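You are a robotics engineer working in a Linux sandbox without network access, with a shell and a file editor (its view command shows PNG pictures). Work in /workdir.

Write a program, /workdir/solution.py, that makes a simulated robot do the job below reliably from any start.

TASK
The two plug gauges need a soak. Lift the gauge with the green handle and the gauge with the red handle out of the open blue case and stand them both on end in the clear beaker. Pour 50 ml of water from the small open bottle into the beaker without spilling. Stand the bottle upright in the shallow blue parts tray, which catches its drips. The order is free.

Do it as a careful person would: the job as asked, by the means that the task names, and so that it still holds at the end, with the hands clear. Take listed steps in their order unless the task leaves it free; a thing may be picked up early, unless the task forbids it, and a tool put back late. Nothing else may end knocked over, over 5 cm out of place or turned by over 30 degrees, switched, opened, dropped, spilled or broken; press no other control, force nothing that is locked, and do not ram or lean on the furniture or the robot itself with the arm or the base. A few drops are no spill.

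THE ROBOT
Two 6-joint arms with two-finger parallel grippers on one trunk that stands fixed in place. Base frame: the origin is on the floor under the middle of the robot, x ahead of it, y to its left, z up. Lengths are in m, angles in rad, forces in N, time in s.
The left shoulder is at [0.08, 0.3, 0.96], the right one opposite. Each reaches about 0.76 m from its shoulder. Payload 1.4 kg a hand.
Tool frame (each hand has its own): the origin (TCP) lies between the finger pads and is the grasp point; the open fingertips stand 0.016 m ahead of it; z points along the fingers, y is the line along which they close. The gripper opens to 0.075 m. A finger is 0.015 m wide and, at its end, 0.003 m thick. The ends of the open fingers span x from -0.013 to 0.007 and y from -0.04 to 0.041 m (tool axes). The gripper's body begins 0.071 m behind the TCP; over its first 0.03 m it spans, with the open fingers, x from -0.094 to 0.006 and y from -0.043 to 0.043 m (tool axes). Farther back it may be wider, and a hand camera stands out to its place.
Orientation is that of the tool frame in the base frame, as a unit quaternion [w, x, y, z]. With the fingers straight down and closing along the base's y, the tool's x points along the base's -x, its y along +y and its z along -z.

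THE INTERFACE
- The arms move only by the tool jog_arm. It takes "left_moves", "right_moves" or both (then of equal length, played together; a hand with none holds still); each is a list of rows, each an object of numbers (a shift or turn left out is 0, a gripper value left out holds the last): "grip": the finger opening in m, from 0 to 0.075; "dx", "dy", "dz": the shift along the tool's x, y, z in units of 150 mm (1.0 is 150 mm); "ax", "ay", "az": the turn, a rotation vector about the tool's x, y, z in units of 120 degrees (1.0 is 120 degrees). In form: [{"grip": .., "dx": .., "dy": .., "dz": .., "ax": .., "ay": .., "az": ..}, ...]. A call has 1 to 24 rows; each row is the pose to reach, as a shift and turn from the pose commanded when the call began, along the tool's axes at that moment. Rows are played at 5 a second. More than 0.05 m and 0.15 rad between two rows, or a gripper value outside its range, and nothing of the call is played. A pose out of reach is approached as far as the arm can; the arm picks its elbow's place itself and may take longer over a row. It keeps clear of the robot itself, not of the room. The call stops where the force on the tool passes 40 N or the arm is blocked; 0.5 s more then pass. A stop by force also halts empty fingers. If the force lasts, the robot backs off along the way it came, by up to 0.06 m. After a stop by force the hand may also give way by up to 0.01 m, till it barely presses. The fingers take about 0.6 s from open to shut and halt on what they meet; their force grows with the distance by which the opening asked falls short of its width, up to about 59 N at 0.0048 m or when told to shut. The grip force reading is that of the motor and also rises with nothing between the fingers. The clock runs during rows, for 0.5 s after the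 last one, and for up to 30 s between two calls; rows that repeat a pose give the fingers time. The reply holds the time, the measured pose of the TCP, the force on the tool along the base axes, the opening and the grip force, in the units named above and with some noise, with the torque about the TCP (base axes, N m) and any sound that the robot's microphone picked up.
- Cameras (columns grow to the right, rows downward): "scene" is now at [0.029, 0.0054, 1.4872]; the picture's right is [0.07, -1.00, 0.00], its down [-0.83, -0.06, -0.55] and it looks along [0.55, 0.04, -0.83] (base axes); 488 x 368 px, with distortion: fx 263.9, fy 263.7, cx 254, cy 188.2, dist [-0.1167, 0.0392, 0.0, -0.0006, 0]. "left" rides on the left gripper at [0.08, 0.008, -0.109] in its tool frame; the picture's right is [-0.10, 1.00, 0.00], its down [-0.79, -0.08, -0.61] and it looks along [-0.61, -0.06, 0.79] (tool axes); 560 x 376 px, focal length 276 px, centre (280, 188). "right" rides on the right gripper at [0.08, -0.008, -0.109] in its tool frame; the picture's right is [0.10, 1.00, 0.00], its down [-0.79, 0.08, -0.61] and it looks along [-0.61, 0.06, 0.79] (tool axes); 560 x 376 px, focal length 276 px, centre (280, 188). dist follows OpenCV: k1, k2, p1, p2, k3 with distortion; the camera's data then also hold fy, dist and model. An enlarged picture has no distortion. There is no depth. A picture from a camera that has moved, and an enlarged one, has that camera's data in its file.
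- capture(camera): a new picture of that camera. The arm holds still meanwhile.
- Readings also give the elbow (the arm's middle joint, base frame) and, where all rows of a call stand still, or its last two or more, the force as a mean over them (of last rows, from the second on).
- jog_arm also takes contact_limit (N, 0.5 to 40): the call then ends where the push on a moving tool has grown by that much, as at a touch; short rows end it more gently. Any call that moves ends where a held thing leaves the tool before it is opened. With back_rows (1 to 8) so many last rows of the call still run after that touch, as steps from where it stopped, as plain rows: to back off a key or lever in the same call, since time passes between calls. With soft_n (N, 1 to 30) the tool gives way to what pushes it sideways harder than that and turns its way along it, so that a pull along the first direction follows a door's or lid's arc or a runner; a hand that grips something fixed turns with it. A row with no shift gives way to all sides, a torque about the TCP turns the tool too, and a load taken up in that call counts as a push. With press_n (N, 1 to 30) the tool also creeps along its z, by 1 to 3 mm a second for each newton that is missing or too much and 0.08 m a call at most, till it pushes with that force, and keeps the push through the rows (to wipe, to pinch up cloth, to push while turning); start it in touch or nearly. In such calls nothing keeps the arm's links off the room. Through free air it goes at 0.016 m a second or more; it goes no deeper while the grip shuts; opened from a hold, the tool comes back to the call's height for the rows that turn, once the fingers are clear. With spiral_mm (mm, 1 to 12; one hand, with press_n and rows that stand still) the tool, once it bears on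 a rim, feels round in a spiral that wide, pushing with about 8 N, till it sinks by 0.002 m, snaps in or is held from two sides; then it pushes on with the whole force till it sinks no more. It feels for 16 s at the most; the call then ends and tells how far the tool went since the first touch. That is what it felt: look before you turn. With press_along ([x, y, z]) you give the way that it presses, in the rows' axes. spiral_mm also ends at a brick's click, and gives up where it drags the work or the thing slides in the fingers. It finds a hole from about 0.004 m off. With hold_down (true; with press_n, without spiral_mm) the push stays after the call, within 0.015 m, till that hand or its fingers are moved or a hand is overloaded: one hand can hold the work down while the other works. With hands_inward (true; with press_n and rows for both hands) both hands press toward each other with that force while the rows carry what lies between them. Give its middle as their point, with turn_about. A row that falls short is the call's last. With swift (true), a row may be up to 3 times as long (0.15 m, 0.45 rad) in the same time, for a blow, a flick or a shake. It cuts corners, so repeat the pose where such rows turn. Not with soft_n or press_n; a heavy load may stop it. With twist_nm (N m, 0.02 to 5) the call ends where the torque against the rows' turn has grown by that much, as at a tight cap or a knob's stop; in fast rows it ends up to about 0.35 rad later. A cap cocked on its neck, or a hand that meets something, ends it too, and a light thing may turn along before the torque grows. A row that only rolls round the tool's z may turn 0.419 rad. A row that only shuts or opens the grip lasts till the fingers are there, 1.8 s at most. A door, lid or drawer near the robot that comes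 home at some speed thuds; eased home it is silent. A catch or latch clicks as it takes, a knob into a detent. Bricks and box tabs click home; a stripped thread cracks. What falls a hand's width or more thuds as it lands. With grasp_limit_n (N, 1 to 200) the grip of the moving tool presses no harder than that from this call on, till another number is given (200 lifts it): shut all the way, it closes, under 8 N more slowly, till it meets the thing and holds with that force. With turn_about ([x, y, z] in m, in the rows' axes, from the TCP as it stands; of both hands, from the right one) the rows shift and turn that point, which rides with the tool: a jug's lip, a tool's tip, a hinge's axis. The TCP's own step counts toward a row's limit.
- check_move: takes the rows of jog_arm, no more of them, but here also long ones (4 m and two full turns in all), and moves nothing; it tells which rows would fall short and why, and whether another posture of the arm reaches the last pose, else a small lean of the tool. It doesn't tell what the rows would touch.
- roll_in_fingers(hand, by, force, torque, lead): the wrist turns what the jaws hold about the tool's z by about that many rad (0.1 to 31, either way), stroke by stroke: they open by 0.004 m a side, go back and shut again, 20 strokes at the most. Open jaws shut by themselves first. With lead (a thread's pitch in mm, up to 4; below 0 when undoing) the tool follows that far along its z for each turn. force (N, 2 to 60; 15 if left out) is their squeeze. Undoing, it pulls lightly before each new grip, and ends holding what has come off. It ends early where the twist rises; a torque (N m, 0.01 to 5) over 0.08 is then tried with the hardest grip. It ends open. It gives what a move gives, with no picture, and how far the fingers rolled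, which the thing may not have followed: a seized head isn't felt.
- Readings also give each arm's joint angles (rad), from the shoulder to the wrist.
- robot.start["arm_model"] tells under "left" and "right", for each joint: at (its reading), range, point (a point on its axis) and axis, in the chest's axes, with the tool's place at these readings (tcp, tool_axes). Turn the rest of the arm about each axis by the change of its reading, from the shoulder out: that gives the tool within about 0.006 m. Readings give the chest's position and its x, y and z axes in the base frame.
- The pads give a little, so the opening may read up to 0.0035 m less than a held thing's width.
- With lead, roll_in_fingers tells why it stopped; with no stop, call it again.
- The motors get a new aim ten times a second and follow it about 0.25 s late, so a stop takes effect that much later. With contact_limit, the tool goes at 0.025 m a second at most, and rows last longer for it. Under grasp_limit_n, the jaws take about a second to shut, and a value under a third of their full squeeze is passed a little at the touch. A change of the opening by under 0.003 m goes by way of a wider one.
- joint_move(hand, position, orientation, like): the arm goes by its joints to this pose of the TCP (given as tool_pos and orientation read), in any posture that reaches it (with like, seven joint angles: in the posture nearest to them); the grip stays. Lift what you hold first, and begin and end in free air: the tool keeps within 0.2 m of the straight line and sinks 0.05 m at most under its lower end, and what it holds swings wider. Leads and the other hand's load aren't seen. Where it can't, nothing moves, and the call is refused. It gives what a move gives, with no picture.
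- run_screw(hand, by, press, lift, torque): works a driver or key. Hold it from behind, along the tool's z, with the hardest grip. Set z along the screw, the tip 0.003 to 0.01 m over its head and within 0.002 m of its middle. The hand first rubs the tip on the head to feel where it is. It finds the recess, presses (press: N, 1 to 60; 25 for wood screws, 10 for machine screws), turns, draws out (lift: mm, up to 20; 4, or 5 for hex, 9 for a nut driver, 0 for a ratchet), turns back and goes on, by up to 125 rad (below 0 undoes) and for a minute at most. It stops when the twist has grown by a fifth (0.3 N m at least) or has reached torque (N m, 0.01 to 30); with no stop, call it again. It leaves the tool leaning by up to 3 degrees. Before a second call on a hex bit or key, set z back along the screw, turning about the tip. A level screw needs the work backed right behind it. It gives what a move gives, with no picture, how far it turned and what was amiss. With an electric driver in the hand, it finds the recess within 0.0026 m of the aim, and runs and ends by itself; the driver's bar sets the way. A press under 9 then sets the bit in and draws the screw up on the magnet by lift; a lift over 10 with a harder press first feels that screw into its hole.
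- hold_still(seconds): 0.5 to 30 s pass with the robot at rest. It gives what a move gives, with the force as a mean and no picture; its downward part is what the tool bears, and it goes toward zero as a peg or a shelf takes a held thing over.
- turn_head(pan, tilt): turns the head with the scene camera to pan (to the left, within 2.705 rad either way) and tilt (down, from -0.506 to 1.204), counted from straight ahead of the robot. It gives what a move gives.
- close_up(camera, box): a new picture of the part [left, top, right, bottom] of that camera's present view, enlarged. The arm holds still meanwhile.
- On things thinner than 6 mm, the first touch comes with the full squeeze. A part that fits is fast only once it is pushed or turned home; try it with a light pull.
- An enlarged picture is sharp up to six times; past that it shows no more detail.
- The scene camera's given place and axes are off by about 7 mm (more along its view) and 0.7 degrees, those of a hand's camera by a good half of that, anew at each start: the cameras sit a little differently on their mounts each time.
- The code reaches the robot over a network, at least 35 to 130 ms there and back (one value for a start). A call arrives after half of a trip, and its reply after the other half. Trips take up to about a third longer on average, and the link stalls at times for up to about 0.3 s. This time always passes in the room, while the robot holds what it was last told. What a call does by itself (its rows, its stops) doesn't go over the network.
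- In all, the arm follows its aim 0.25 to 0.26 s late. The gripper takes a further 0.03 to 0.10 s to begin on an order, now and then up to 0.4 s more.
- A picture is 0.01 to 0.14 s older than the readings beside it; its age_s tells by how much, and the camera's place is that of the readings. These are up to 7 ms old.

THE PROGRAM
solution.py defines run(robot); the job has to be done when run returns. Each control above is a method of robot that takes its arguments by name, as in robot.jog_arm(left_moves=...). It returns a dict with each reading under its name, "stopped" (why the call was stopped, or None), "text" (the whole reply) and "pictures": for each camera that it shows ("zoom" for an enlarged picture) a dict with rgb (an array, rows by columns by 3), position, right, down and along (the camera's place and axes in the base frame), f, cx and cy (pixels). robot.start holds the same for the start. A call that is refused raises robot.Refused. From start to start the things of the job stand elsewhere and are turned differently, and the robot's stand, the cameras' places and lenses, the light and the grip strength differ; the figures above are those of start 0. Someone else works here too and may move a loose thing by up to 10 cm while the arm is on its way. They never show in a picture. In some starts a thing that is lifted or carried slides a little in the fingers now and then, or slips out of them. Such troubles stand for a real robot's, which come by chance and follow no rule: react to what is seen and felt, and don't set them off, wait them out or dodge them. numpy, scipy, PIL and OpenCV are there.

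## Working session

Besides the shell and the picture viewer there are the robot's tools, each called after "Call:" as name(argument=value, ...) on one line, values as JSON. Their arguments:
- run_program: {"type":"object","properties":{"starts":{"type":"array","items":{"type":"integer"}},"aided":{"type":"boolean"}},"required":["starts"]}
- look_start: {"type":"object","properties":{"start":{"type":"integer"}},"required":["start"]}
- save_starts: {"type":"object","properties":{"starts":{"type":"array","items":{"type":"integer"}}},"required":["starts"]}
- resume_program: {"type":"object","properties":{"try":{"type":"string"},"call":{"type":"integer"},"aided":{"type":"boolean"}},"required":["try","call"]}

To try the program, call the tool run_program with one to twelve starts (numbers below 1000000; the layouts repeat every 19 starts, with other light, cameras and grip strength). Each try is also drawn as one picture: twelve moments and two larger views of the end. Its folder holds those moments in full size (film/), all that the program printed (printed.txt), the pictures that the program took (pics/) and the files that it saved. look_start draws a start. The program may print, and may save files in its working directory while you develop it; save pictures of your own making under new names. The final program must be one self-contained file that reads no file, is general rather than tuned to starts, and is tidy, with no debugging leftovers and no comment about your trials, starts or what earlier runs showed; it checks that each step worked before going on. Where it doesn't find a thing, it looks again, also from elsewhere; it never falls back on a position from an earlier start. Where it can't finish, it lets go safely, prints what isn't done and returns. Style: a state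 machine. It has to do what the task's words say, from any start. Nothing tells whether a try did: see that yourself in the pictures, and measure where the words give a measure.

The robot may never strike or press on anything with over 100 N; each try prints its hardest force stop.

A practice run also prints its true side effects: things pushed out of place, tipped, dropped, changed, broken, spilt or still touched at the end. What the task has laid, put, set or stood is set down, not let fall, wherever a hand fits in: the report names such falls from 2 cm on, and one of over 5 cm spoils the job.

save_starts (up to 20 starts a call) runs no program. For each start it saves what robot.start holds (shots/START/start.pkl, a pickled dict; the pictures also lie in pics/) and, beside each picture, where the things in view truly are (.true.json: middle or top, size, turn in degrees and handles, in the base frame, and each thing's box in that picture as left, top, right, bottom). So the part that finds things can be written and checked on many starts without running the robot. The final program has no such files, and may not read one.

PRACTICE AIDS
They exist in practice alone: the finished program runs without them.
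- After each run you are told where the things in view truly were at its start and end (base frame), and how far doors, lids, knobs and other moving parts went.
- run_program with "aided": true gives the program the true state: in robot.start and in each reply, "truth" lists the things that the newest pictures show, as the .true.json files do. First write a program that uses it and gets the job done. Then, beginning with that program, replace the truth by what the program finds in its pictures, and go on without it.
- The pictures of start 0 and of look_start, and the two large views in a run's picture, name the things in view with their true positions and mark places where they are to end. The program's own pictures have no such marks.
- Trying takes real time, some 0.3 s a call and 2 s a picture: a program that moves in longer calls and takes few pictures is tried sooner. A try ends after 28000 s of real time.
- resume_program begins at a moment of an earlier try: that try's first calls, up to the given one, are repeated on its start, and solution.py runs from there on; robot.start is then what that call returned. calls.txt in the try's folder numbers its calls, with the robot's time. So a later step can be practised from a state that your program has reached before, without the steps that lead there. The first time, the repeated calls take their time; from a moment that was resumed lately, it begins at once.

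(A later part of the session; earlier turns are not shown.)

Call:
run_program(starts=[110,112,113,114,115,116,117,119,121,123,126,127])

```text
start 110: the program ran to its end; ended at 416 s after 377 calls; force stops 0; side effects: none; picture: runs/044_start110/film.png
truly, at the start (base frame, m): green plug gauge middle [0.491, -0.2, 0.89], turned 180.0 degrees; sample beaker middle [0.531, 0.013, 0.927], turned 104.0 degrees; red plug gauge middle [0.441, -0.2, 0.89], turned 180.0 degrees; small water bottle middle [0.493, 0.139, 0.95], turned 125.0 degrees; parts tray top [0.39, 0.275, 0.884], turned 3.0 degrees; blue parts tray middle [0.39, 0.275, 0.889], turned 3.0 degrees; water bottle cap middle [0.4, 0.4, 0.887], turned -180.0 degrees; belt emergency stop middle [0.405, 0.54, 0.961], slid to 0.0 (shut 0.0, open 0.008); belt speed dial middle [0.495, 0.54, 0.946], turned to 0.0 degrees (shut -90.0, open 90.0); gauge case catch middle [0.399, -0.178, 0.905], slid to 0.022 (shut 0.0, open 0.022); blue gauge case middle [0.469, -0.2, 0.894], turned -180.0 degrees; right lane switch middle [0.495, 0.635, 0.943], turned to 0.0 degrees (shut -45.0, open 45.0); gauge case lid middle [0.556, -0.201, 0.971], turned to 105.0 degrees (shut 0.0, open 105.0)
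truly, at the end (base frame, m): green plug gauge middle [0.526, 0.004, 0.924], turned 90.0 degrees; sample beaker middle [0.531, 0.013, 0.927], turned 104.0 degrees; red plug gauge middle [0.541, 0.022, 0.924], turned 100.0 degrees; small water bottle middle [0.388, 0.302, 0.954], turned 55.0 degrees; parts tray top [0.391, 0.276, 0.884], turned 3.0 degrees; belt emergency stop middle [0.405, 0.54, 0.961], slid to 0.0 (shut 0.0, open 0.008); water bottle cap middle [0.4, 0.4, 0.887], turned -180.0 degrees; belt speed dial middle [0.495, 0.54, 0.946], turned to 0.0 degrees (shut -90.0, open 90.0); blue parts tray middle [0.391, 0.276, 0.889], turned 3.0 degrees; right lane switch middle [0.495, 0.635, 0.943], turned to 0.0 degrees (shut -45.0, open 45.0); left lane switch middle [0.495, 0.715, 0.943], turned to 0.0 degrees (shut -45.0, open 45.0); gauge case catch middle [0.403, -0.177, 0.905], slid to 0.022 (shut 0.0, open 0.022); blue gauge case middle [0.473, -0.199, 0.894], turned 180.0 degrees
truly, parts that move: belt emergency stop slides from 0 (shut) to 8 (open) mm: 0 at the start, 0 to 0 on the way, 0 at the end; belt speed dial turns from -90 (shut) to 90 (open) degrees: 0 at the start, 0 to 0 on the way, 0 at the end; gauge case catch slides from 0 (shut) to 22 (open) mm: 22 at the start, 22 to 22 on the way, 22 at the end; right lane switch turns from -45 (shut) to 45 (open) degrees: 0 at the start, 0 to 0 on the way, 0 at the end; gauge case lid turns from 0 (shut) to 105 (open) degrees: 105 at the start, 104.9 to 105 on the way, 104.9 at the end; left lane switch turns from -45 (shut) to 45 (open) degrees: 0 at the start, 0 to 0 on the way, 0 at the end
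Setback in 'stand the red gauge': the gauge is not where it should be
50 ml are in the beaker. The job is done.

start 112: the program ran to its end; ended at 334 s after 359 calls; force stops 0; side effects: water bottle tipped; spilled 33 ml or g; water bottle was dropped, not set down; something was spilt; picture: runs/044_start112/film.png
truly, at the start (base frame, m): green plug gauge middle [0.541, -0.15, 0.89], turned 180.0 degrees; sample beaker middle [0.552, 0.027, 0.927], turned 94.0 degrees; red plug gauge middle [0.491, -0.15, 0.89], turned 180.0 degrees; small water bottle middle [0.468, 0.308, 0.95], turned 7.0 degrees; parts tray top [0.429, 0.16, 0.884], turned 163.0 degrees; blue parts tray middle [0.429, 0.16, 0.889], turned 163.0 degrees; water bottle cap middle [0.45, 0.45, 0.887], turned -180.0 degrees; gauge case catch middle [0.449, -0.128, 0.905], slid to 0.022 (shut 0.0, open 0.022); blue gauge case middle [0.519, -0.15, 0.894], turned -180.0 degrees; gauge case lid middle [0.606, -0.151, 0.971], turned to 105.0 degrees (shut 0.0, open 105.0); belt speed dial middle [0.545, 0.59, 0.946], turned to 0.0 degrees (shut -90.0, open 90.0)
truly, at the end (base frame, m): green plug gauge middle [0.541, -0.15, 0.89], turned 180.0 degrees; sample beaker middle [0.552, 0.027, 0.927], turned 94.0 degrees; red plug gauge middle [0.491, -0.15, 0.89], turned 180.0 degrees; small water bottle middle [0.526, 0.233, 0.904], turned 43.0 degrees; parts tray top [0.429, 0.16, 0.884], turned 163.0 degrees; water bottle cap middle [0.45, 0.45, 0.887], turned -180.0 degrees; belt emergency stop middle [0.455, 0.59, 0.961], slid to 0.0 (shut 0.0, open 0.008); belt speed dial middle [0.545, 0.59, 0.946], turned to 0.0 degrees (shut -90.0, open 90.0); right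 lane switch middle [0.545, 0.685, 0.943], turned to 0.0 degrees (shut -45.0, open 45.0); blue parts tray middle [0.429, 0.16, 0.889], turned 163.0 degrees; gauge case catch middle [0.449, -0.128, 0.905], slid to 0.022 (shut 0.0, open 0.022)
truly, parts that move: gauge case catch slides from 0 (shut) to 22 (open) mm: 22 at the start, 22 to 22 on the way, 22 at the end; gauge case lid turns from 0 (shut) to 105 (open) degrees: 105 at the start, 105 to 105 on the way, 105 at the end; belt speed dial turns from -90 (shut) to 90 (open) degrees: 0 at the start, 0 to 0 on the way, 0 at the end; belt emergency stop slides from 0 (shut) to 8 (open) mm: 0 at the start, 0 to 0 on the way, 0 at the end; right lane switch turns from -45 (shut) to 45 (open) degrees: 0 at the start, 0 to 0 on the way, 0 at the end; left lane switch turns from -45 (shut) to 45 (open) degrees: 0 at the start, 0 to 0 on the way, 0 at the end
Setback in 'pour': the bottle slipped in the fingers
Setback in 'pour': the left arm stopped short: stopped in row 4 (left hand): the held thing left the tool; the commanded pose is now the measured one
Setback in 'look round': not found: bottle
Setback in 'look round': not found: bottle
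Setback in 'look round': not found: bottle
Setback in 'look round': not found: bottle
Setback in 'look round': not found: bottle
Setback in 'look round': not found: bottle
Setback in 'look round': not found: bottle
Setback in 'look round': not found: bottle
Setback in 'look round': not found: bottle
Setback in 'look round': not found: bottle
Setback in 'look round': not found: bottle
Setback in 'look round': not found: bottle
0 ml are in the beaker. Not done: pour, stand the bottle, stand the red gauge, stand the green gauge.

start 113: the program ran to its end; ended at 498 s after 451 calls; force stops 0; side effects: none; picture: runs/044_start113/film.png
truly, at the start (base frame, m): green plug gauge middle [0.541, -0.15, 0.89], turned 180.0 degrees; sample beaker middle [0.552, 0.065, 0.927], turned -107.0 degrees; red plug gauge middle [0.491, -0.15, 0.89], turned 180.0 degrees; small water bottle middle [0.575, 0.16, 0.95], turned -31.0 degrees; parts tray top [0.431, 0.211, 0.884], turned -108.0 degrees; blue parts tray middle [0.431, 0.211, 0.889], turned -108.0 degrees; water bottle cap middle [0.45, 0.45, 0.887], turned -180.0 degrees; gauge case catch middle [0.449, -0.128, 0.905], slid to 0.022 (shut 0.0, open 0.022); blue gauge case middle [0.519, -0.15, 0.894], turned -180.0 degrees; gauge case lid middle [0.606, -0.151, 0.971], turned to 105.0 degrees (shut 0.0, open 105.0); belt speed dial middle [0.545, 0.59, 0.946], turned to 0.0 degrees (shut -90.0, open 90.0)
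truly, at the end (base frame, m): green plug gauge middle [0.547, 0.053, 0.924], turned 137.0 degrees; sample beaker middle [0.543, 0.067, 0.927], turned -112.0 degrees; small water bottle middle [0.45, 0.209, 0.954], turned -80.0 degrees; parts tray top [0.434, 0.209, 0.884], turned -108.0 degrees; water bottle cap middle [0.45, 0.45, 0.887], turned -180.0 degrees; belt emergency stop middle [0.455, 0.59, 0.961], slid to 0.0 (shut 0.0, open 0.008); belt speed dial middle [0.545, 0.59, 0.946], turned to 0.0 degrees (shut -90.0, open 90.0); blue parts tray middle [0.434, 0.209, 0.889], turned -108.0 degrees; right lane switch middle [0.545, 0.685, 0.943], turned to 0.0 degrees (shut -45.0, open 45.0)
truly, parts that move: gauge case catch slides from 0 (shut) to 22 (open) mm: 22 at the start, 22 to 22 on the way, 22 at the end; gauge case lid turns from 0 (shut) to 105 (open) degrees: 105 at the start, 105 to 105 on the way, 105 at the end; belt speed dial turns from -90 (shut) to 90 (open) degrees: 0 at the start, 0 to 0 on the way, 0 at the end; right lane switch turns from -45 (shut) to 45 (open) degrees: 0 at the start, 0 to 0 on the way, 0 at the end; belt emergency stop slides from 0 (shut) to 8 (open) mm: 0 at the start, 0 to 0 on the way, 0 at the end; left lane switch turns from -45 (shut) to 45 (open) degrees: 0 at the start, 0 to 0 on the way, 0 at the end
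Setback in 'stand the red gauge': the right arm stopped short: stopped in row 18 (right hand): the held thing left the tool; the commanded pose is now the measured one
Setback in 'stand the green gauge': the right arm stopped short: stopped in row 3 (right hand): the held thing left the tool; the commanded pose is now the measured one
49 ml are in the beaker. The job is done.

start 114: the program ran to its end; ended at 523 s after 489 calls; force stops 0; side effects: none; picture: runs/044_start114/film.png
truly, at the start (base frame, m): green plug gauge middle [0.541, -0.15, 0.89], turned 180.0 degrees; sample beaker middle [0.528, -0.005, 0.927], turned 151.0 degrees; red plug gauge middle [0.491, -0.15, 0.89], turned 180.0 degrees; small water bottle middle [0.583, 0.173, 0.95], turned 91.0 degrees; parts tray top [0.429, 0.25, 0.884], turned 97.0 degrees; blue parts tray middle [0.429, 0.25, 0.889], turned 97.0 degrees; water bottle cap middle [0.45, 0.45, 0.887], turned -180.0 degrees; gauge case catch middle [0.449, -0.128, 0.905], slid to 0.022 (shut 0.0, open 0.022); blue gauge case middle [0.519, -0.15, 0.894], turned -180.0 degrees; belt emergency stop middle [0.455, 0.59, 0.961], slid to 0.0 (shut 0.0, open 0.008); gauge case lid middle [0.606, -0.151, 0.971], turned to 105.0 degrees (shut 0.0, open 105.0); belt speed dial middle [0.545, 0.59, 0.946], turned to 0.0 degrees (shut -90.0, open 90.0)
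truly, at the end (base frame, m): green plug gauge middle [0.53, -0.016, 0.924], turned 11.0 degrees; sample beaker middle [0.53, -0.007, 0.927], turned 154.0 degrees; red plug gauge middle [0.538, 0.004, 0.924], turned -137.0 degrees; small water bottle middle [0.431, 0.238, 0.954], turned 10.0 degrees; parts tray top [0.43, 0.25, 0.884], turned 97.0 degrees; water bottle cap middle [0.45, 0.45, 0.887], turned -180.0 degrees; belt emergency stop middle [0.455, 0.59, 0.961], slid to 0.0 (shut 0.0, open 0.008); blue parts tray middle [0.43, 0.25, 0.889], turned 97.0 degrees; belt speed dial middle [0.545, 0.59, 0.946], turned to 0.0 degrees (shut -90.0, open 90.0); right lane switch middle [0.545, 0.685, 0.943], turned to 0.0 degrees (shut -45.0, open 45.0); gauge case catch middle [0.458, -0.125, 0.905], slid to 0.022 (shut 0.0, open 0.022)
truly, parts that move: gauge case catch slides from 0 (shut) to 22 (open) mm: 22 at the start, 22 to 22 on the way, 22 at the end; belt emergency stop slides from 0 (shut) to 8 (open) mm: 0 at the start, 0 to 0 on the way, 0 at the end; gauge case lid turns from 0 (shut) to 105 (open) degrees: 105 at the start, 105 to 105 on the way, 105 at the end; belt speed dial turns from -90 (shut) to 90 (open) degrees: 0 at the start, 0 to 0 on the way, 0 at the end; right lane switch turns from -45 (shut) to 45 (open) degrees: 0 at the start, 0 to 0 on the way, 0 at the end; left lane switch turns from -45 (shut) to 45 (open) degrees: 0 at the start, 0 to 0 on the way, 0 at the end
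Setback in 'stand the red gauge': the fingers missed the gauge's handle
Setback in 'stand the red gauge': the left arm stopped short: stopped in row 1 (right hand): the held thing left the tool; the commanded pose is now the measured one
Setback in 'stand the green gauge': the gauge slipped out of the fingers
Setback in 'look round': the right arm stopped short: stopped in row 1 (right hand): the held thing left the tool; the commanded pose is now the measured one
50 ml are in the beaker. The job is done.

start 115: the program ran to its end; ended at 451 s after 391 calls; force stops 0; side effects: none; picture: runs/044_start115/film.png
truly, at the start (base frame, m): green plug gauge middle [0.541, -0.15, 0.89], turned 180.0 degrees; sample beaker middle [0.46, 0.067, 0.927], turned -81.0 degrees; red plug gauge middle [0.491, -0.15, 0.89], turned 180.0 degrees; small water bottle middle [0.579, 0.091, 0.95], turned -14.0 degrees; parts tray top [0.43, 0.208, 0.884], turned 173.0 degrees; blue parts tray middle [0.43, 0.208, 0.889], turned 173.0 degrees; water bottle cap middle [0.45, 0.45, 0.887], turned -180.0 degrees; gauge case catch middle [0.449, -0.128, 0.905], slid to 0.022 (shut 0.0, open 0.022); blue gauge case middle [0.519, -0.15, 0.894], turned -180.0 degrees; belt emergency stop middle [0.455, 0.59, 0.961], slid to 0.0 (shut 0.0, open 0.008); gauge case lid middle [0.606, -0.151, 0.971], turned to 105.0 degrees (shut 0.0, open 105.0); belt speed dial middle [0.545, 0.59, 0.946], turned to 0.0 degrees (shut -90.0, open 90.0)
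truly, at the end (base frame, m): green plug gauge middle [0.457, 0.057, 0.924], turned 168.0 degrees; sample beaker middle [0.458, 0.067, 0.927], turned -81.0 degrees; red plug gauge middle [0.467, 0.077, 0.924], turned 120.0 degrees; small water bottle middle [0.434, 0.208, 0.954], turned -19.0 degrees; parts tray top [0.433, 0.207, 0.884], turned 173.0 degrees; belt emergency stop middle [0.455, 0.59, 0.961], slid to 0.0 (shut 0.0, open 0.008); water bottle cap middle [0.45, 0.45, 0.887], turned -180.0 degrees; belt speed dial middle [0.545, 0.59, 0.946], turned to 0.0 degrees (shut -90.0, open 90.0); blue parts tray middle [0.433, 0.207, 0.889], turned 173.0 degrees; right lane switch middle [0.545, 0.685, 0.943], turned to 0.0 degrees (shut -45.0, open 45.0)
truly, parts that move: gauge case catch slides from 0 (shut) to 22 (open) mm: 22 at the start, 22 to 22 on the way, 22 at the end; belt emergency stop slides from 0 (shut) to 8 (open) mm: 0 at the start, 0 to 0 on the way, 0 at the end; gauge case lid turns from 0 (shut) to 105 (open) degrees: 105 at the start, 105 to 105 on the way, 105 at the end; belt speed dial turns from -90 (shut) to 90 (open) degrees: 0 at the start, 0 to 0 on the way, 0 at the end; right lane switch turns from -45 (shut) to 45 (open) degrees: 0 at the start, 0 to 0 on the way, 0 at the end; left lane switch turns from -45 (shut) to 45 (open) degrees: 0 at the start, 0 to 0 on the way, 0 at the end
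Setback in 'stand the red gauge': the right arm stopped short: stopped in row 4 (right hand): the held thing left the tool; the commanded pose is now the measured one
49 ml are in the beaker. The job is done.

start 116: the program ran to its end; ended at 399 s after 332 calls; force stops 0; side effects: none; picture: runs/044_start116/film.png
truly, at the start (base frame, m): green plug gauge middle [0.541, -0.15, 0.89], turned 180.0 degrees; sample beaker middle [0.474, 0.017, 0.927], turned 145.0 degrees; red plug gauge middle [0.491, -0.15, 0.89], turned 180.0 degrees; small water bottle middle [0.596, 0.241, 0.95], turned -150.0 degrees; parts tray top [0.436, 0.249, 0.884], turned 21.0 degrees; blue parts tray middle [0.436, 0.249, 0.889], turned 21.0 degrees; water bottle cap middle [0.45, 0.45, 0.887], turned -180.0 degrees; gauge case catch middle [0.449, -0.128, 0.905], slid to 0.022 (shut 0.0, open 0.022); blue gauge case middle [0.519, -0.15, 0.894], turned -180.0 degrees; gauge case lid middle [0.606, -0.151, 0.971], turned to 105.0 degrees (shut 0.0, open 105.0); belt speed dial middle [0.545, 0.59, 0.946], turned to 0.0 degrees (shut -90.0, open 90.0)
truly, at the end (base frame, m): green plug gauge middle [0.469, 0.011, 0.924], turned 129.0 degrees; sample beaker middle [0.472, 0.017, 0.927], turned 142.0 degrees; red plug gauge middle [0.482, 0.028, 0.924], turned 100.0 degrees; small water bottle middle [0.437, 0.236, 0.954], turned 118.0 degrees; parts tray top [0.439, 0.248, 0.884], turned 21.0 degrees; water bottle cap middle [0.45, 0.45, 0.887], turned -180.0 degrees; belt emergency stop middle [0.455, 0.59, 0.961], slid to 0.0 (shut 0.0, open 0.008); blue parts tray middle [0.439, 0.248, 0.889], turned 21.0 degrees; belt speed dial middle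 [0.545, 0.59, 0.946], turned to 0.0 degrees (shut -90.0, open 90.0); right lane switch middle [0.545, 0.685, 0.943], turned to 0.0 degrees (shut -45.0, open 45.0); gauge case catch middle [0.45, -0.128, 0.905], slid to 0.022 (shut 0.0, open 0.022)
truly, parts that move: gauge case catch slides from 0 (shut) to 22 (open) mm: 22 at the start, 22 to 22 on the way, 22 at the end; gauge case lid turns from 0 (shut) to 105 (open) degrees: 105 at the start, 105 to 105 on the way, 105 at the end; belt speed dial turns from -90 (shut) to 90 (open) degrees: 0 at the start, 0 to 0 on the way, 0 at the end; belt emergency stop slides from 0 (shut) to 8 (open) mm: 0 at the start, 0 to 0 on the way, 0 at the end; right lane switch turns from -45 (shut) to 45 (open) degrees: 0 at the start, 0 to 0 on the way, 0 at the end
47 ml are in the beaker. The job is done.

start 117: the program ran to its end; ended at 393 s after 371 calls; force stops 0; side effects: none; picture: runs/044_start117/film.png
truly, at the start (base frame, m): green plug gauge middle [0.491, -0.1, 0.89], turned 180.0 degrees; sample beaker middle [0.418, 0.053, 0.927], turned 96.0 degrees; red plug gauge middle [0.441, -0.1, 0.89], turned 180.0 degrees; small water bottle middle [0.49, 0.295, 0.95], turned 18.0 degrees; parts tray top [0.38, 0.24, 0.884], turned -90.0 degrees; blue parts tray middle [0.38, 0.24, 0.889], turned -90.0 degrees; water bottle cap middle [0.4, 0.5, 0.887], turned -180.0 degrees; gauge case catch middle [0.399, -0.078, 0.905], slid to 0.022 (shut 0.0, open 0.022)
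truly, at the end (base frame, m): green plug gauge middle [0.414, 0.053, 0.924], turned 124.0 degrees; sample beaker middle [0.418, 0.053, 0.927], turned 96.0 degrees; red plug gauge middle [0.428, 0.064, 0.924], turned 111.0 degrees; small water bottle middle [0.377, 0.251, 0.954], turned -13.0 degrees; parts tray top [0.382, 0.237, 0.884], turned -90.0 degrees; water bottle cap middle [0.4, 0.5, 0.887], turned -180.0 degrees; belt emergency stop middle [0.405, 0.64, 0.961], slid to 0.0 (shut 0.0, open 0.008); blue parts tray middle [0.382, 0.237, 0.889], turned -90.0 degrees; belt speed dial middle [0.495, 0.64, 0.946], turned to 0.0 degrees (shut -90.0, open 90.0); right lane switch middle [0.495, 0.735, 0.943], turned to 0.0 degrees (shut -45.0, open 45.0)
truly, parts that move: gauge case catch slides from 0 (shut) to 22 (open) mm: 22 at the start, 22 to 22 on the way, 22 at the end; gauge case lid turns from 0 (shut) to 105 (open) degrees: 105 at the start, 104.8 to 105 on the way, 104.8 at the end; belt emergency stop slides from 0 (shut) to 8 (open) mm: 0 at the start, 0 to 0 on the way, 0 at the end; belt speed dial turns from -90 (shut) to 90 (open) degrees: 0 at the start, 0 to 0 on the way, 0 at the end; right lane switch turns from -45 (shut) to 45 (open) degrees: 0 at the start, 0 to 0 on the way, 0 at the end
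52 ml are in the beaker. The job is done.

start 119: the program ran to its end; ended at 423 s after 391 calls; force stops 0; side effects: none; picture: runs/044_start119/film.png
truly, at the start (base frame, m): green plug gauge middle [0.541, -0.1, 0.89], turned 180.0 degrees; sample beaker middle [0.44, 0.096, 0.927], turned 95.0 degrees; red plug gauge middle [0.491, -0.1, 0.89], turned 180.0 degrees; small water bottle middle [0.547, 0.407, 0.95], turned 143.0 degrees; parts tray top [0.42, 0.238, 0.884], turned 0.0 degrees; blue parts tray middle [0.42, 0.238, 0.889], turned 0.0 degrees; water bottle cap middle [0.45, 0.5, 0.887], turned -180.0 degrees; gauge case catch middle [0.449, -0.078, 0.905], slid to 0.022 (shut 0.0, open 0.022); blue gauge case middle [0.519, -0.1, 0.894], turned -180.0 degrees; gauge case lid middle [0.606, -0.101, 0.971], turned to 105.0 degrees (shut 0.0, open 105.0); belt emergency stop middle [0.455, 0.64, 0.961], slid to 0.0 (shut 0.0, open 0.008); belt speed dial middle [0.545, 0.64, 0.946], turned to 0.0 degrees (shut -90.0, open 90.0)
truly, at the end (base frame, m): green plug gauge middle [0.435, 0.097, 0.924], turned -67.0 degrees; sample beaker middle [0.437, 0.097, 0.927], turned 92.0 degrees; red plug gauge middle [0.443, 0.112, 0.924], turned 129.0 degrees; small water bottle middle [0.424, 0.248, 0.954], turned 71.0 degrees; parts tray top [0.423, 0.236, 0.884], turned 0.0 degrees; water bottle cap middle [0.45, 0.5, 0.887], turned -180.0 degrees; belt emergency stop middle [0.455, 0.64, 0.961], slid to 0.0 (shut 0.0, open 0.008); blue parts tray middle [0.423, 0.236, 0.889], turned 0.0 degrees; belt speed dial middle [0.545, 0.64, 0.946], turned to 0.0 degrees (shut -90.0, open 90.0); right lane switch middle [0.545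, 0.735, 0.943], turned to 0.0 degrees (shut -45.0, open 45.0)
truly, parts that move: gauge case catch slides from 0 (shut) to 22 (open) mm: 22 at the start, 22 to 22 on the way, 22 at the end; gauge case lid turns from 0 (shut) to 105 (open) degrees: 105 at the start, 104.9 to 105 on the way, 105 at the end; belt emergency stop slides from 0 (shut) to 8 (open) mm: 0 at the start, 0 to 0 on the way, 0 at the end; belt speed dial turns from -90 (shut) to 90 (open) degrees: 0 at the start, 0 to 0 on the way, 0 at the end; right lane switch turns from -45 (shut) to 45 (open) degrees: 0 at the start, 0 to 0 on the way, 0 at the end
Setback in 'stand the green gauge': the right arm stopped short: stopped in row 10 (right hand): the held thing left the tool; the commanded pose is now the measured one
49 ml are in the beaker. The job is done.

start 121: the program ran to its end; ended at 297 s after 332 calls; force stops 0; side effects: gauge case was pushed out of place; plug gauge green was dragged, not carried; picture: runs/044_start121/film.png
truly, at the start (base frame, m): green plug gauge middle [0.541, -0.15, 0.89], turned 180.0 degrees; sample beaker middle [0.514, 0.028, 0.927], turned -173.0 degrees; red plug gauge middle [0.491, -0.15, 0.89], turned 180.0 degrees; small water bottle middle [0.608, 0.267, 0.95], turned -166.0 degrees; parts tray top [0.435, 0.218, 0.884], turned 84.0 degrees; blue parts tray middle [0.435, 0.218, 0.889], turned 84.0 degrees; water bottle cap middle [0.45, 0.45, 0.887], turned -180.0 degrees; gauge case catch middle [0.449, -0.128, 0.905], slid to 0.022 (shut 0.0, open 0.022); blue gauge case middle [0.519, -0.15, 0.894], turned -180.0 degrees; gauge case lid middle [0.606, -0.151, 0.971], turned to 105.0 degrees (shut 0.0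, open 105.0); belt speed dial middle [0.545, 0.59, 0.946], turned to 0.0 degrees (shut -90.0, open 90.0)
truly, at the end (base frame, m): green plug gauge middle [0.498, -0.331, 0.89], turned -137.0 degrees; sample beaker middle [0.514, 0.028, 0.927], turned -173.0 degrees; red plug gauge middle [0.518, -0.375, 0.89], turned 32.0 degrees; small water bottle middle [0.443, 0.212, 0.954], turned 162.0 degrees; parts tray top [0.438, 0.217, 0.884], turned 84.0 degrees; gauge case catch middle [0.415, -0.38, 0.905], slid to 0.022 (shut 0.0, open 0.022); belt emergency stop middle [0.455, 0.59, 0.961], slid to 0.0 (shut 0.0, open 0.008); water bottle cap middle [0.45, 0.45, 0.887], turned -180.0 degrees; blue gauge case middle [0.481, -0.348, 0.894], turned -137.0 degrees; belt speed dial middle [0.545, 0.59, 0.946], turned to 0.0 degrees (shut -90.0, open 90.0); blue parts tray middle [0.438, 0.217, 0.889], turned 84.0 degrees; gauge case lid middle [0.544, -0.29, 0.972], turned to 104.1 degrees (shut 0.0, open 105.0); right lane switch middle [0.545, 0.685, 0.943], turned to 0.0 degrees (shut -45.0, open 45.0)
truly, parts that move: gauge case catch slides from 0 (shut) to 22 (open) mm: 22 at the start, 22 to 22 on the way, 22 at the end; gauge case lid turns from 0 (shut) to 105 (open) degrees: 105 at the start, 103.6 to 105 on the way, 104.1 at the end; belt speed dial turns from -90 (shut) to 90 (open) degrees: 0 at the start, 0 to 0 on the way, 0 at the end; right lane switch turns from -45 (shut) to 45 (open) degrees: 0 at the start, 0 to 0 on the way, 0 at the end; belt emergency stop slides from 0 (shut) to 8 (open) mm: 0 at the start, 0 to 0 on the way, 0 at the end
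Setback in 'stand the red gauge': the case has been moved
Setback in 'stand the red gauge': no free place to lay the gauge down
Setback in 'stand the red gauge': no free place to lay the gauge down
Setback in 'stand the red gauge': no free place to lay the gauge down
Setback in 'stand the red gauge': no free place to lay the gauge down
Setback in 'stand the red gauge': no free place to lay the gauge down
Setback in 'stand the red gauge': no free place to lay the gauge down
Setback in 'stand the red gauge': no free place to lay the gauge down
Setback in 'stand the red gauge': no free place to lay the gauge down
Setback in 'stand the red gauge': no free place to lay the gauge down
Setback in 'stand the red gauge': no free place to lay the gauge down
Setback in 'stand the red gauge': no free place to lay the gauge down
Setback in 'stand the green gauge': no free place to lay the gauge down
Setback in 'stand the green gauge': no free place to lay the gauge down
Setback in 'stand the green gauge': no free place to lay the gauge down
Setback in 'stand the green gauge': no free place to lay the gauge down
Setback in 'stand the green gauge': no free place to lay the gauge down
Setback in 'stand the green gauge': no free place to lay the gauge down
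Setback in 'stand the green gauge': no free place to lay the gauge down
Setback in 'stand the green gauge': no free place to lay the gauge down
Setback in 'stand the green gauge': no free place to lay the gauge down
Setback in 'stand the green gauge': no free place to lay the gauge down
Setback in 'stand the green gauge': no free place to lay the gauge down
Setback in 'stand the green gauge': no free place to lay the gauge down
Setback in 'let go': no free place to lay the gauge down
51 ml are in the beaker. Not done: stand the red gauge, stand the green gauge.

start 123: the program ran to its end; ended at 534 s after 466 calls; force stops 0; side effects: none; picture: runs/044_start123/film.png
truly, at the start (base frame, m): green plug gauge middle [0.491, -0.1, 0.89], turned 180.0 degrees; sample beaker middle [0.414, 0.074, 0.927], turned 8.0 degrees; red plug gauge middle [0.441, -0.1, 0.89], turned 180.0 degrees; small water bottle middle [0.438, 0.376, 0.95], turned 61.0 degrees; parts tray top [0.393, 0.206, 0.884], turned -180.0 degrees; blue parts tray middle [0.393, 0.206, 0.889], turned -180.0 degrees; water bottle cap middle [0.4, 0.5, 0.887], turned -180.0 degrees; gauge case catch middle [0.399, -0.078, 0.905], slid to 0.022 (shut 0.0, open 0.022)
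truly, at the end (base frame, m): green plug gauge middle [0.413, 0.071, 0.924], turned -69.0 degrees; sample beaker middle [0.412, 0.074, 0.927], turned 7.0 degrees; red plug gauge middle [0.426, 0.085, 0.924], turned 50.0 degrees; small water bottle middle [0.39, 0.178, 0.954], turned -29.0 degrees; parts tray top [0.395, 0.203, 0.884], turned -180.0 degrees; water bottle cap middle [0.4, 0.5, 0.887], turned -180.0 degrees; belt emergency stop middle [0.405, 0.64, 0.961], slid to 0.0 (shut 0.0, open 0.008); belt speed dial middle [0.495, 0.64, 0.946], turned to 0.0 degrees (shut -90.0, open 90.0); blue parts tray middle [0.395, 0.203, 0.889], turned -180.0 degrees; right lane switch middle [0.495, 0.735, 0.943], turned to 0.0 degrees (shut -45.0, open 45.0)
truly, parts that move: gauge case catch slides from 0 (shut) to 22 (open) mm: 22 at the start, 22 to 22 on the way, 22 at the end; gauge case lid turns from 0 (shut) to 105 (open) degrees: 105 at the start, 104.9 to 105 on the way, 104.9 at the end; belt emergency stop slides from 0 (shut) to 8 (open) mm: 0 at the start, 0 to 0 on the way, 0 at the end; belt speed dial turns from -90 (shut) to 90 (open) degrees: 0 at the start, 0 to 0 on the way, 0 at the end; right lane switch turns from -45 (shut) to 45 (open) degrees: 0 at the start, 0 to 0 on the way, 0 at the end
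Setback in 'pour': the hand's camera does not see the beaker where it was
Setback in 'pour': the hand's camera does not see the beaker where it was
Setback in 'stand the green gauge': the right arm stopped short: stopped in row 2 (right hand): the held thing left the tool; the commanded pose is now the measured one
Setback in 'stand the green gauge': the right arm stopped short: stopped in row 8 (right hand): the held thing left the tool; the commanded pose is now the measured one
50 ml are in the beaker. The job is done.

start 126: the program ran to its end; ended at 418 s after 358 calls; force stops 0; side effects: none; picture: runs/044_start126/film.png
truly, at the start (base frame, m): green plug gauge middle [0.541, -0.15, 0.89], turned 180.0 degrees; sample beaker middle [0.475, 0.012, 0.927], turned 147.0 degrees; red plug gauge middle [0.491, -0.15, 0.89], turned 180.0 degrees; small water bottle middle [0.56, 0.301, 0.95], turned 90.0 degrees; parts tray top [0.439, 0.235, 0.884], turned -78.0 degrees; blue parts tray middle [0.439, 0.235, 0.889], turned -78.0 degrees; water bottle cap middle [0.45, 0.45, 0.887], turned -180.0 degrees; gauge case catch middle [0.449, -0.128, 0.905], slid to 0.022 (shut 0.0, open 0.022); blue gauge case middle [0.519, -0.15, 0.894], turned -180.0 degrees; gauge case lid middle [0.606, -0.151, 0.971], turned to 105.0 degrees (shut 0.0, open 105.0); belt speed dial middle [0.545, 0.59, 0.946], turned to 0.0 degrees (shut -90.0, open 90.0)
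truly, at the end (base frame, m): green plug gauge middle [0.483, 0.004, 0.924], turned -171.0 degrees; sample beaker middle [0.479, 0.009, 0.927], turned 151.0 degrees; red plug gauge middle [0.487, 0.022, 0.924], turned 98.0 degrees; small water bottle middle [0.441, 0.237, 0.954], turned 49.0 degrees; parts tray top [0.441, 0.234, 0.884], turned -78.0 degrees; belt emergency stop middle [0.455, 0.59, 0.961], slid to 0.0 (shut 0.0, open 0.008); water bottle cap middle [0.45, 0.45, 0.887], turned -180.0 degrees; blue parts tray middle [0.441, 0.234, 0.889], turned -78.0 degrees; belt speed dial middle [0.545, 0.59, 0.946], turned to 0.0 degrees (shut -90.0, open 90.0); right lane switch middle [0.545, 0.685, 0.943], turned to 0.0 degrees (shut -45.0, open 45.0)
truly, parts that move: gauge case catch slides from 0 (shut) to 22 (open) mm: 22 at the start, 22 to 22 on the way, 22 at the end; gauge case lid turns from 0 (shut) to 105 (open) degrees: 105 at the start, 105 to 105 on the way, 105 at the end; belt speed dial turns from -90 (shut) to 90 (open) degrees: 0 at the start, 0 to 0 on the way, 0 at the end; belt emergency stop slides from 0 (shut) to 8 (open) mm: 0 at the start, 0 to 0 on the way, 0 at the end; right lane switch turns from -45 (shut) to 45 (open) degrees: 0 at the start, 0 to 0 on the way, 0 at the end; left lane switch turns from -45 (shut) to 45 (open) degrees: 0 at the start, 0 to 0 on the way, 0 at the end
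49 ml are in the beaker. The job is done.

start 127: the program ran to its end; ended at 431 s after 383 calls; force stops 0; side effects: none; picture: runs/044_start127/film.png
truly, at the start (base frame, m): green plug gauge middle [0.541, -0.1, 0.89], turned 180.0 degrees; sample beaker middle [0.601, 0.108, 0.927], turned -99.0 degrees; red plug gauge middle [0.491, -0.1, 0.89], turned 180.0 degrees; small water bottle middle [0.605, 0.271, 0.95], turned -53.0 degrees; parts tray top [0.458, 0.126, 0.884], turned -163.0 degrees; blue parts tray middle [0.458, 0.126, 0.889], turned -163.0 degrees; water bottle cap middle [0.45, 0.5, 0.887], turned -180.0 degrees; gauge case catch middle [0.449, -0.078, 0.905], slid to 0.022 (shut 0.0, open 0.022); blue gauge case middle [0.519, -0.1, 0.894], turned -180.0 degrees; gauge case lid middle [0.606, -0.101, 0.971], turned to 105.0 degrees (shut 0.0, open 105.0); belt emergency stop middle [0.455, 0.64, 0.961], slid to 0.0 (shut 0.0, open 0.008); belt speed dial middle [0.545, 0.64, 0.946], turned to 0.0 degrees (shut -90.0, open 90.0)
truly, at the end (base frame, m): green plug gauge middle [0.595, 0.096, 0.924], turned 162.0 degrees; sample beaker middle [0.602, 0.106, 0.927], turned -97.0 degrees; red plug gauge middle [0.61, 0.113, 0.924], turned 103.0 degrees; small water bottle middle [0.46, 0.131, 0.954], turned -110.0 degrees; parts tray top [0.459, 0.125, 0.884], turned -162.0 degrees; water bottle cap middle [0.45, 0.5, 0.887], turned -180.0 degrees; belt emergency stop middle [0.455, 0.64, 0.961], slid to 0.0 (shut 0.0, open 0.008); belt speed dial middle [0.545, 0.64, 0.946], turned to 0.0 degrees (shut -90.0, open 90.0); right lane switch middle [0.545, 0.735, 0.943], turned to 0.0 degrees (shut -45.0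, open 45.0)
truly, parts that move: gauge case catch slides from 0 (shut) to 22 (open) mm: 22 at the start, 22 to 22 on the way, 22 at the end; gauge case lid turns from 0 (shut) to 105 (open) degrees: 105 at the start, 105 to 105 on the way, 105 at the end; belt emergency stop slides from 0 (shut) to 8 (open) mm: 0 at the start, 0 to 0 on the way, 0 at the end; belt speed dial turns from -90 (shut) to 90 (open) degrees: 0 at the start, 0 to 0 on the way, 0 at the end; right lane switch turns from -45 (shut) to 45 (open) degrees: 0 at the start, 0 to 0 on the way, 0 at the end
Setback in 'stand the red gauge': the gauge is not where it should be
51 ml are in the beaker. The job is done.
```

```bash
cd /workdir; cp solution.py /tmp/solution_044.py; ls runs/044_start112; sed -n 1,75p runs/044_start112/calls.txt | cut -c1-260; cat /tmp/m1.py
```

```text
calls.txt
film
film.png
pics
printed.txt
solution.py
1 2.4 s jog_arm
2 3.1 s jog_arm
3 3.2 s capture
4 4.3 s jog_arm
5 4.4 s capture
6 7.0 s jog_arm
7 7.7 s jog_arm
8 7.8 s capture
9 8.7 s jog_arm
10 8.8 s capture
11 11.8 s jog_arm
12 14.6 s jog_arm
13 15.7 s turn_head
14 15.7 s capture
15 16.5 s close_up
16 16.8 s close_up
17 16.9 s close_up
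18 21.2 s jog_arm
19 21.3 s capture
20 21.4 s capture
21 23.0 s jog_arm
22 23.0 s capture
23 23.8 s jog_arm
24 23.9 s capture
25 25.5 s jog_arm
26 27.9 s jog_arm
27 30.2 s jog_arm
28 31.2 s hold_still
29 31.3 s capture
30 32.2 s jog_arm
31 32.9 s jog_arm
32 33.7 s jog_arm
33 33.7 s capture
34 35.4 s jog_arm
35 36.9 s jog_arm
36 37.9 s jog_arm
37 42.2 s jog_arm
38 42.3 s capture
39 43.1 s close_up
40 43.4 s close_up
41 43.5 s close_up
42 47.8 s jog_arm
43 47.9 s capture
44 48.0 s capture
45 49.6 s jog_arm
46 50.3 s jog_arm
47 51.1 s jog_arm
48 51.8 s jog_arm
49 51.9 s capture
50 52.7 s jog_arm
51 53.4 s jog_arm
52 54.2 s jog_arm
53 55.0 s jog_arm
54 55.0 s capture
55 56.8 s jog_arm
56 59.0 s jog_arm
57 60.3 s jog_arm
58 60.4 s capture
59 62.7 s jog_arm
60 63.8 s hold_still
61 68.1 s jog_arm
62 68.2 s capture
63 69.1 s close_up
64 69.4 s close_up
65 69.5 s close_up
66 69.5 s close_up
67 69.6 s close_up
68 69.7 s close_up
69 69.8 s close_up
70 71.1 s turn_head
71 71.1 s capture
72 71.2 s close_up
73 72.7 s turn_head
74 72.7 s capture
75 72.8 s close_up
import sys,cv2,numpy as np,glob
cols=int(sys.argv[1]); ims=[]
for a in sys.argv[2:]:
    run,idx=a.split(':')
    for i in idx.split(','):
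        f=glob.glob(f'/workdir/runs/{run}/pics/{int(i):03d}_*.png')[0]
        im=cv2.imread(f); s=min(400/im.shape[1],400/im.shape[0]); im=cv2.resize(im,None,fx=s,fy=s,interpolation=cv2.INTER_AREA)
        t=np.zeros((400,400,3),np.uint8); t[:im.shape[0],:im.shape[1]]=im
        cv2.putText(t,f'{run[-3:]} {i}',(4,16),0,0.55,(0,255,255),2); ims.append(t)
while len(ims)%cols: ims.append(np.zeros_like(ims[0]))
cv2.imwrite('/workdir/view/a.png',np.vstack([np.hstack(ims[i:i+cols]) for i in range(0,len(ims),cols)]))
```

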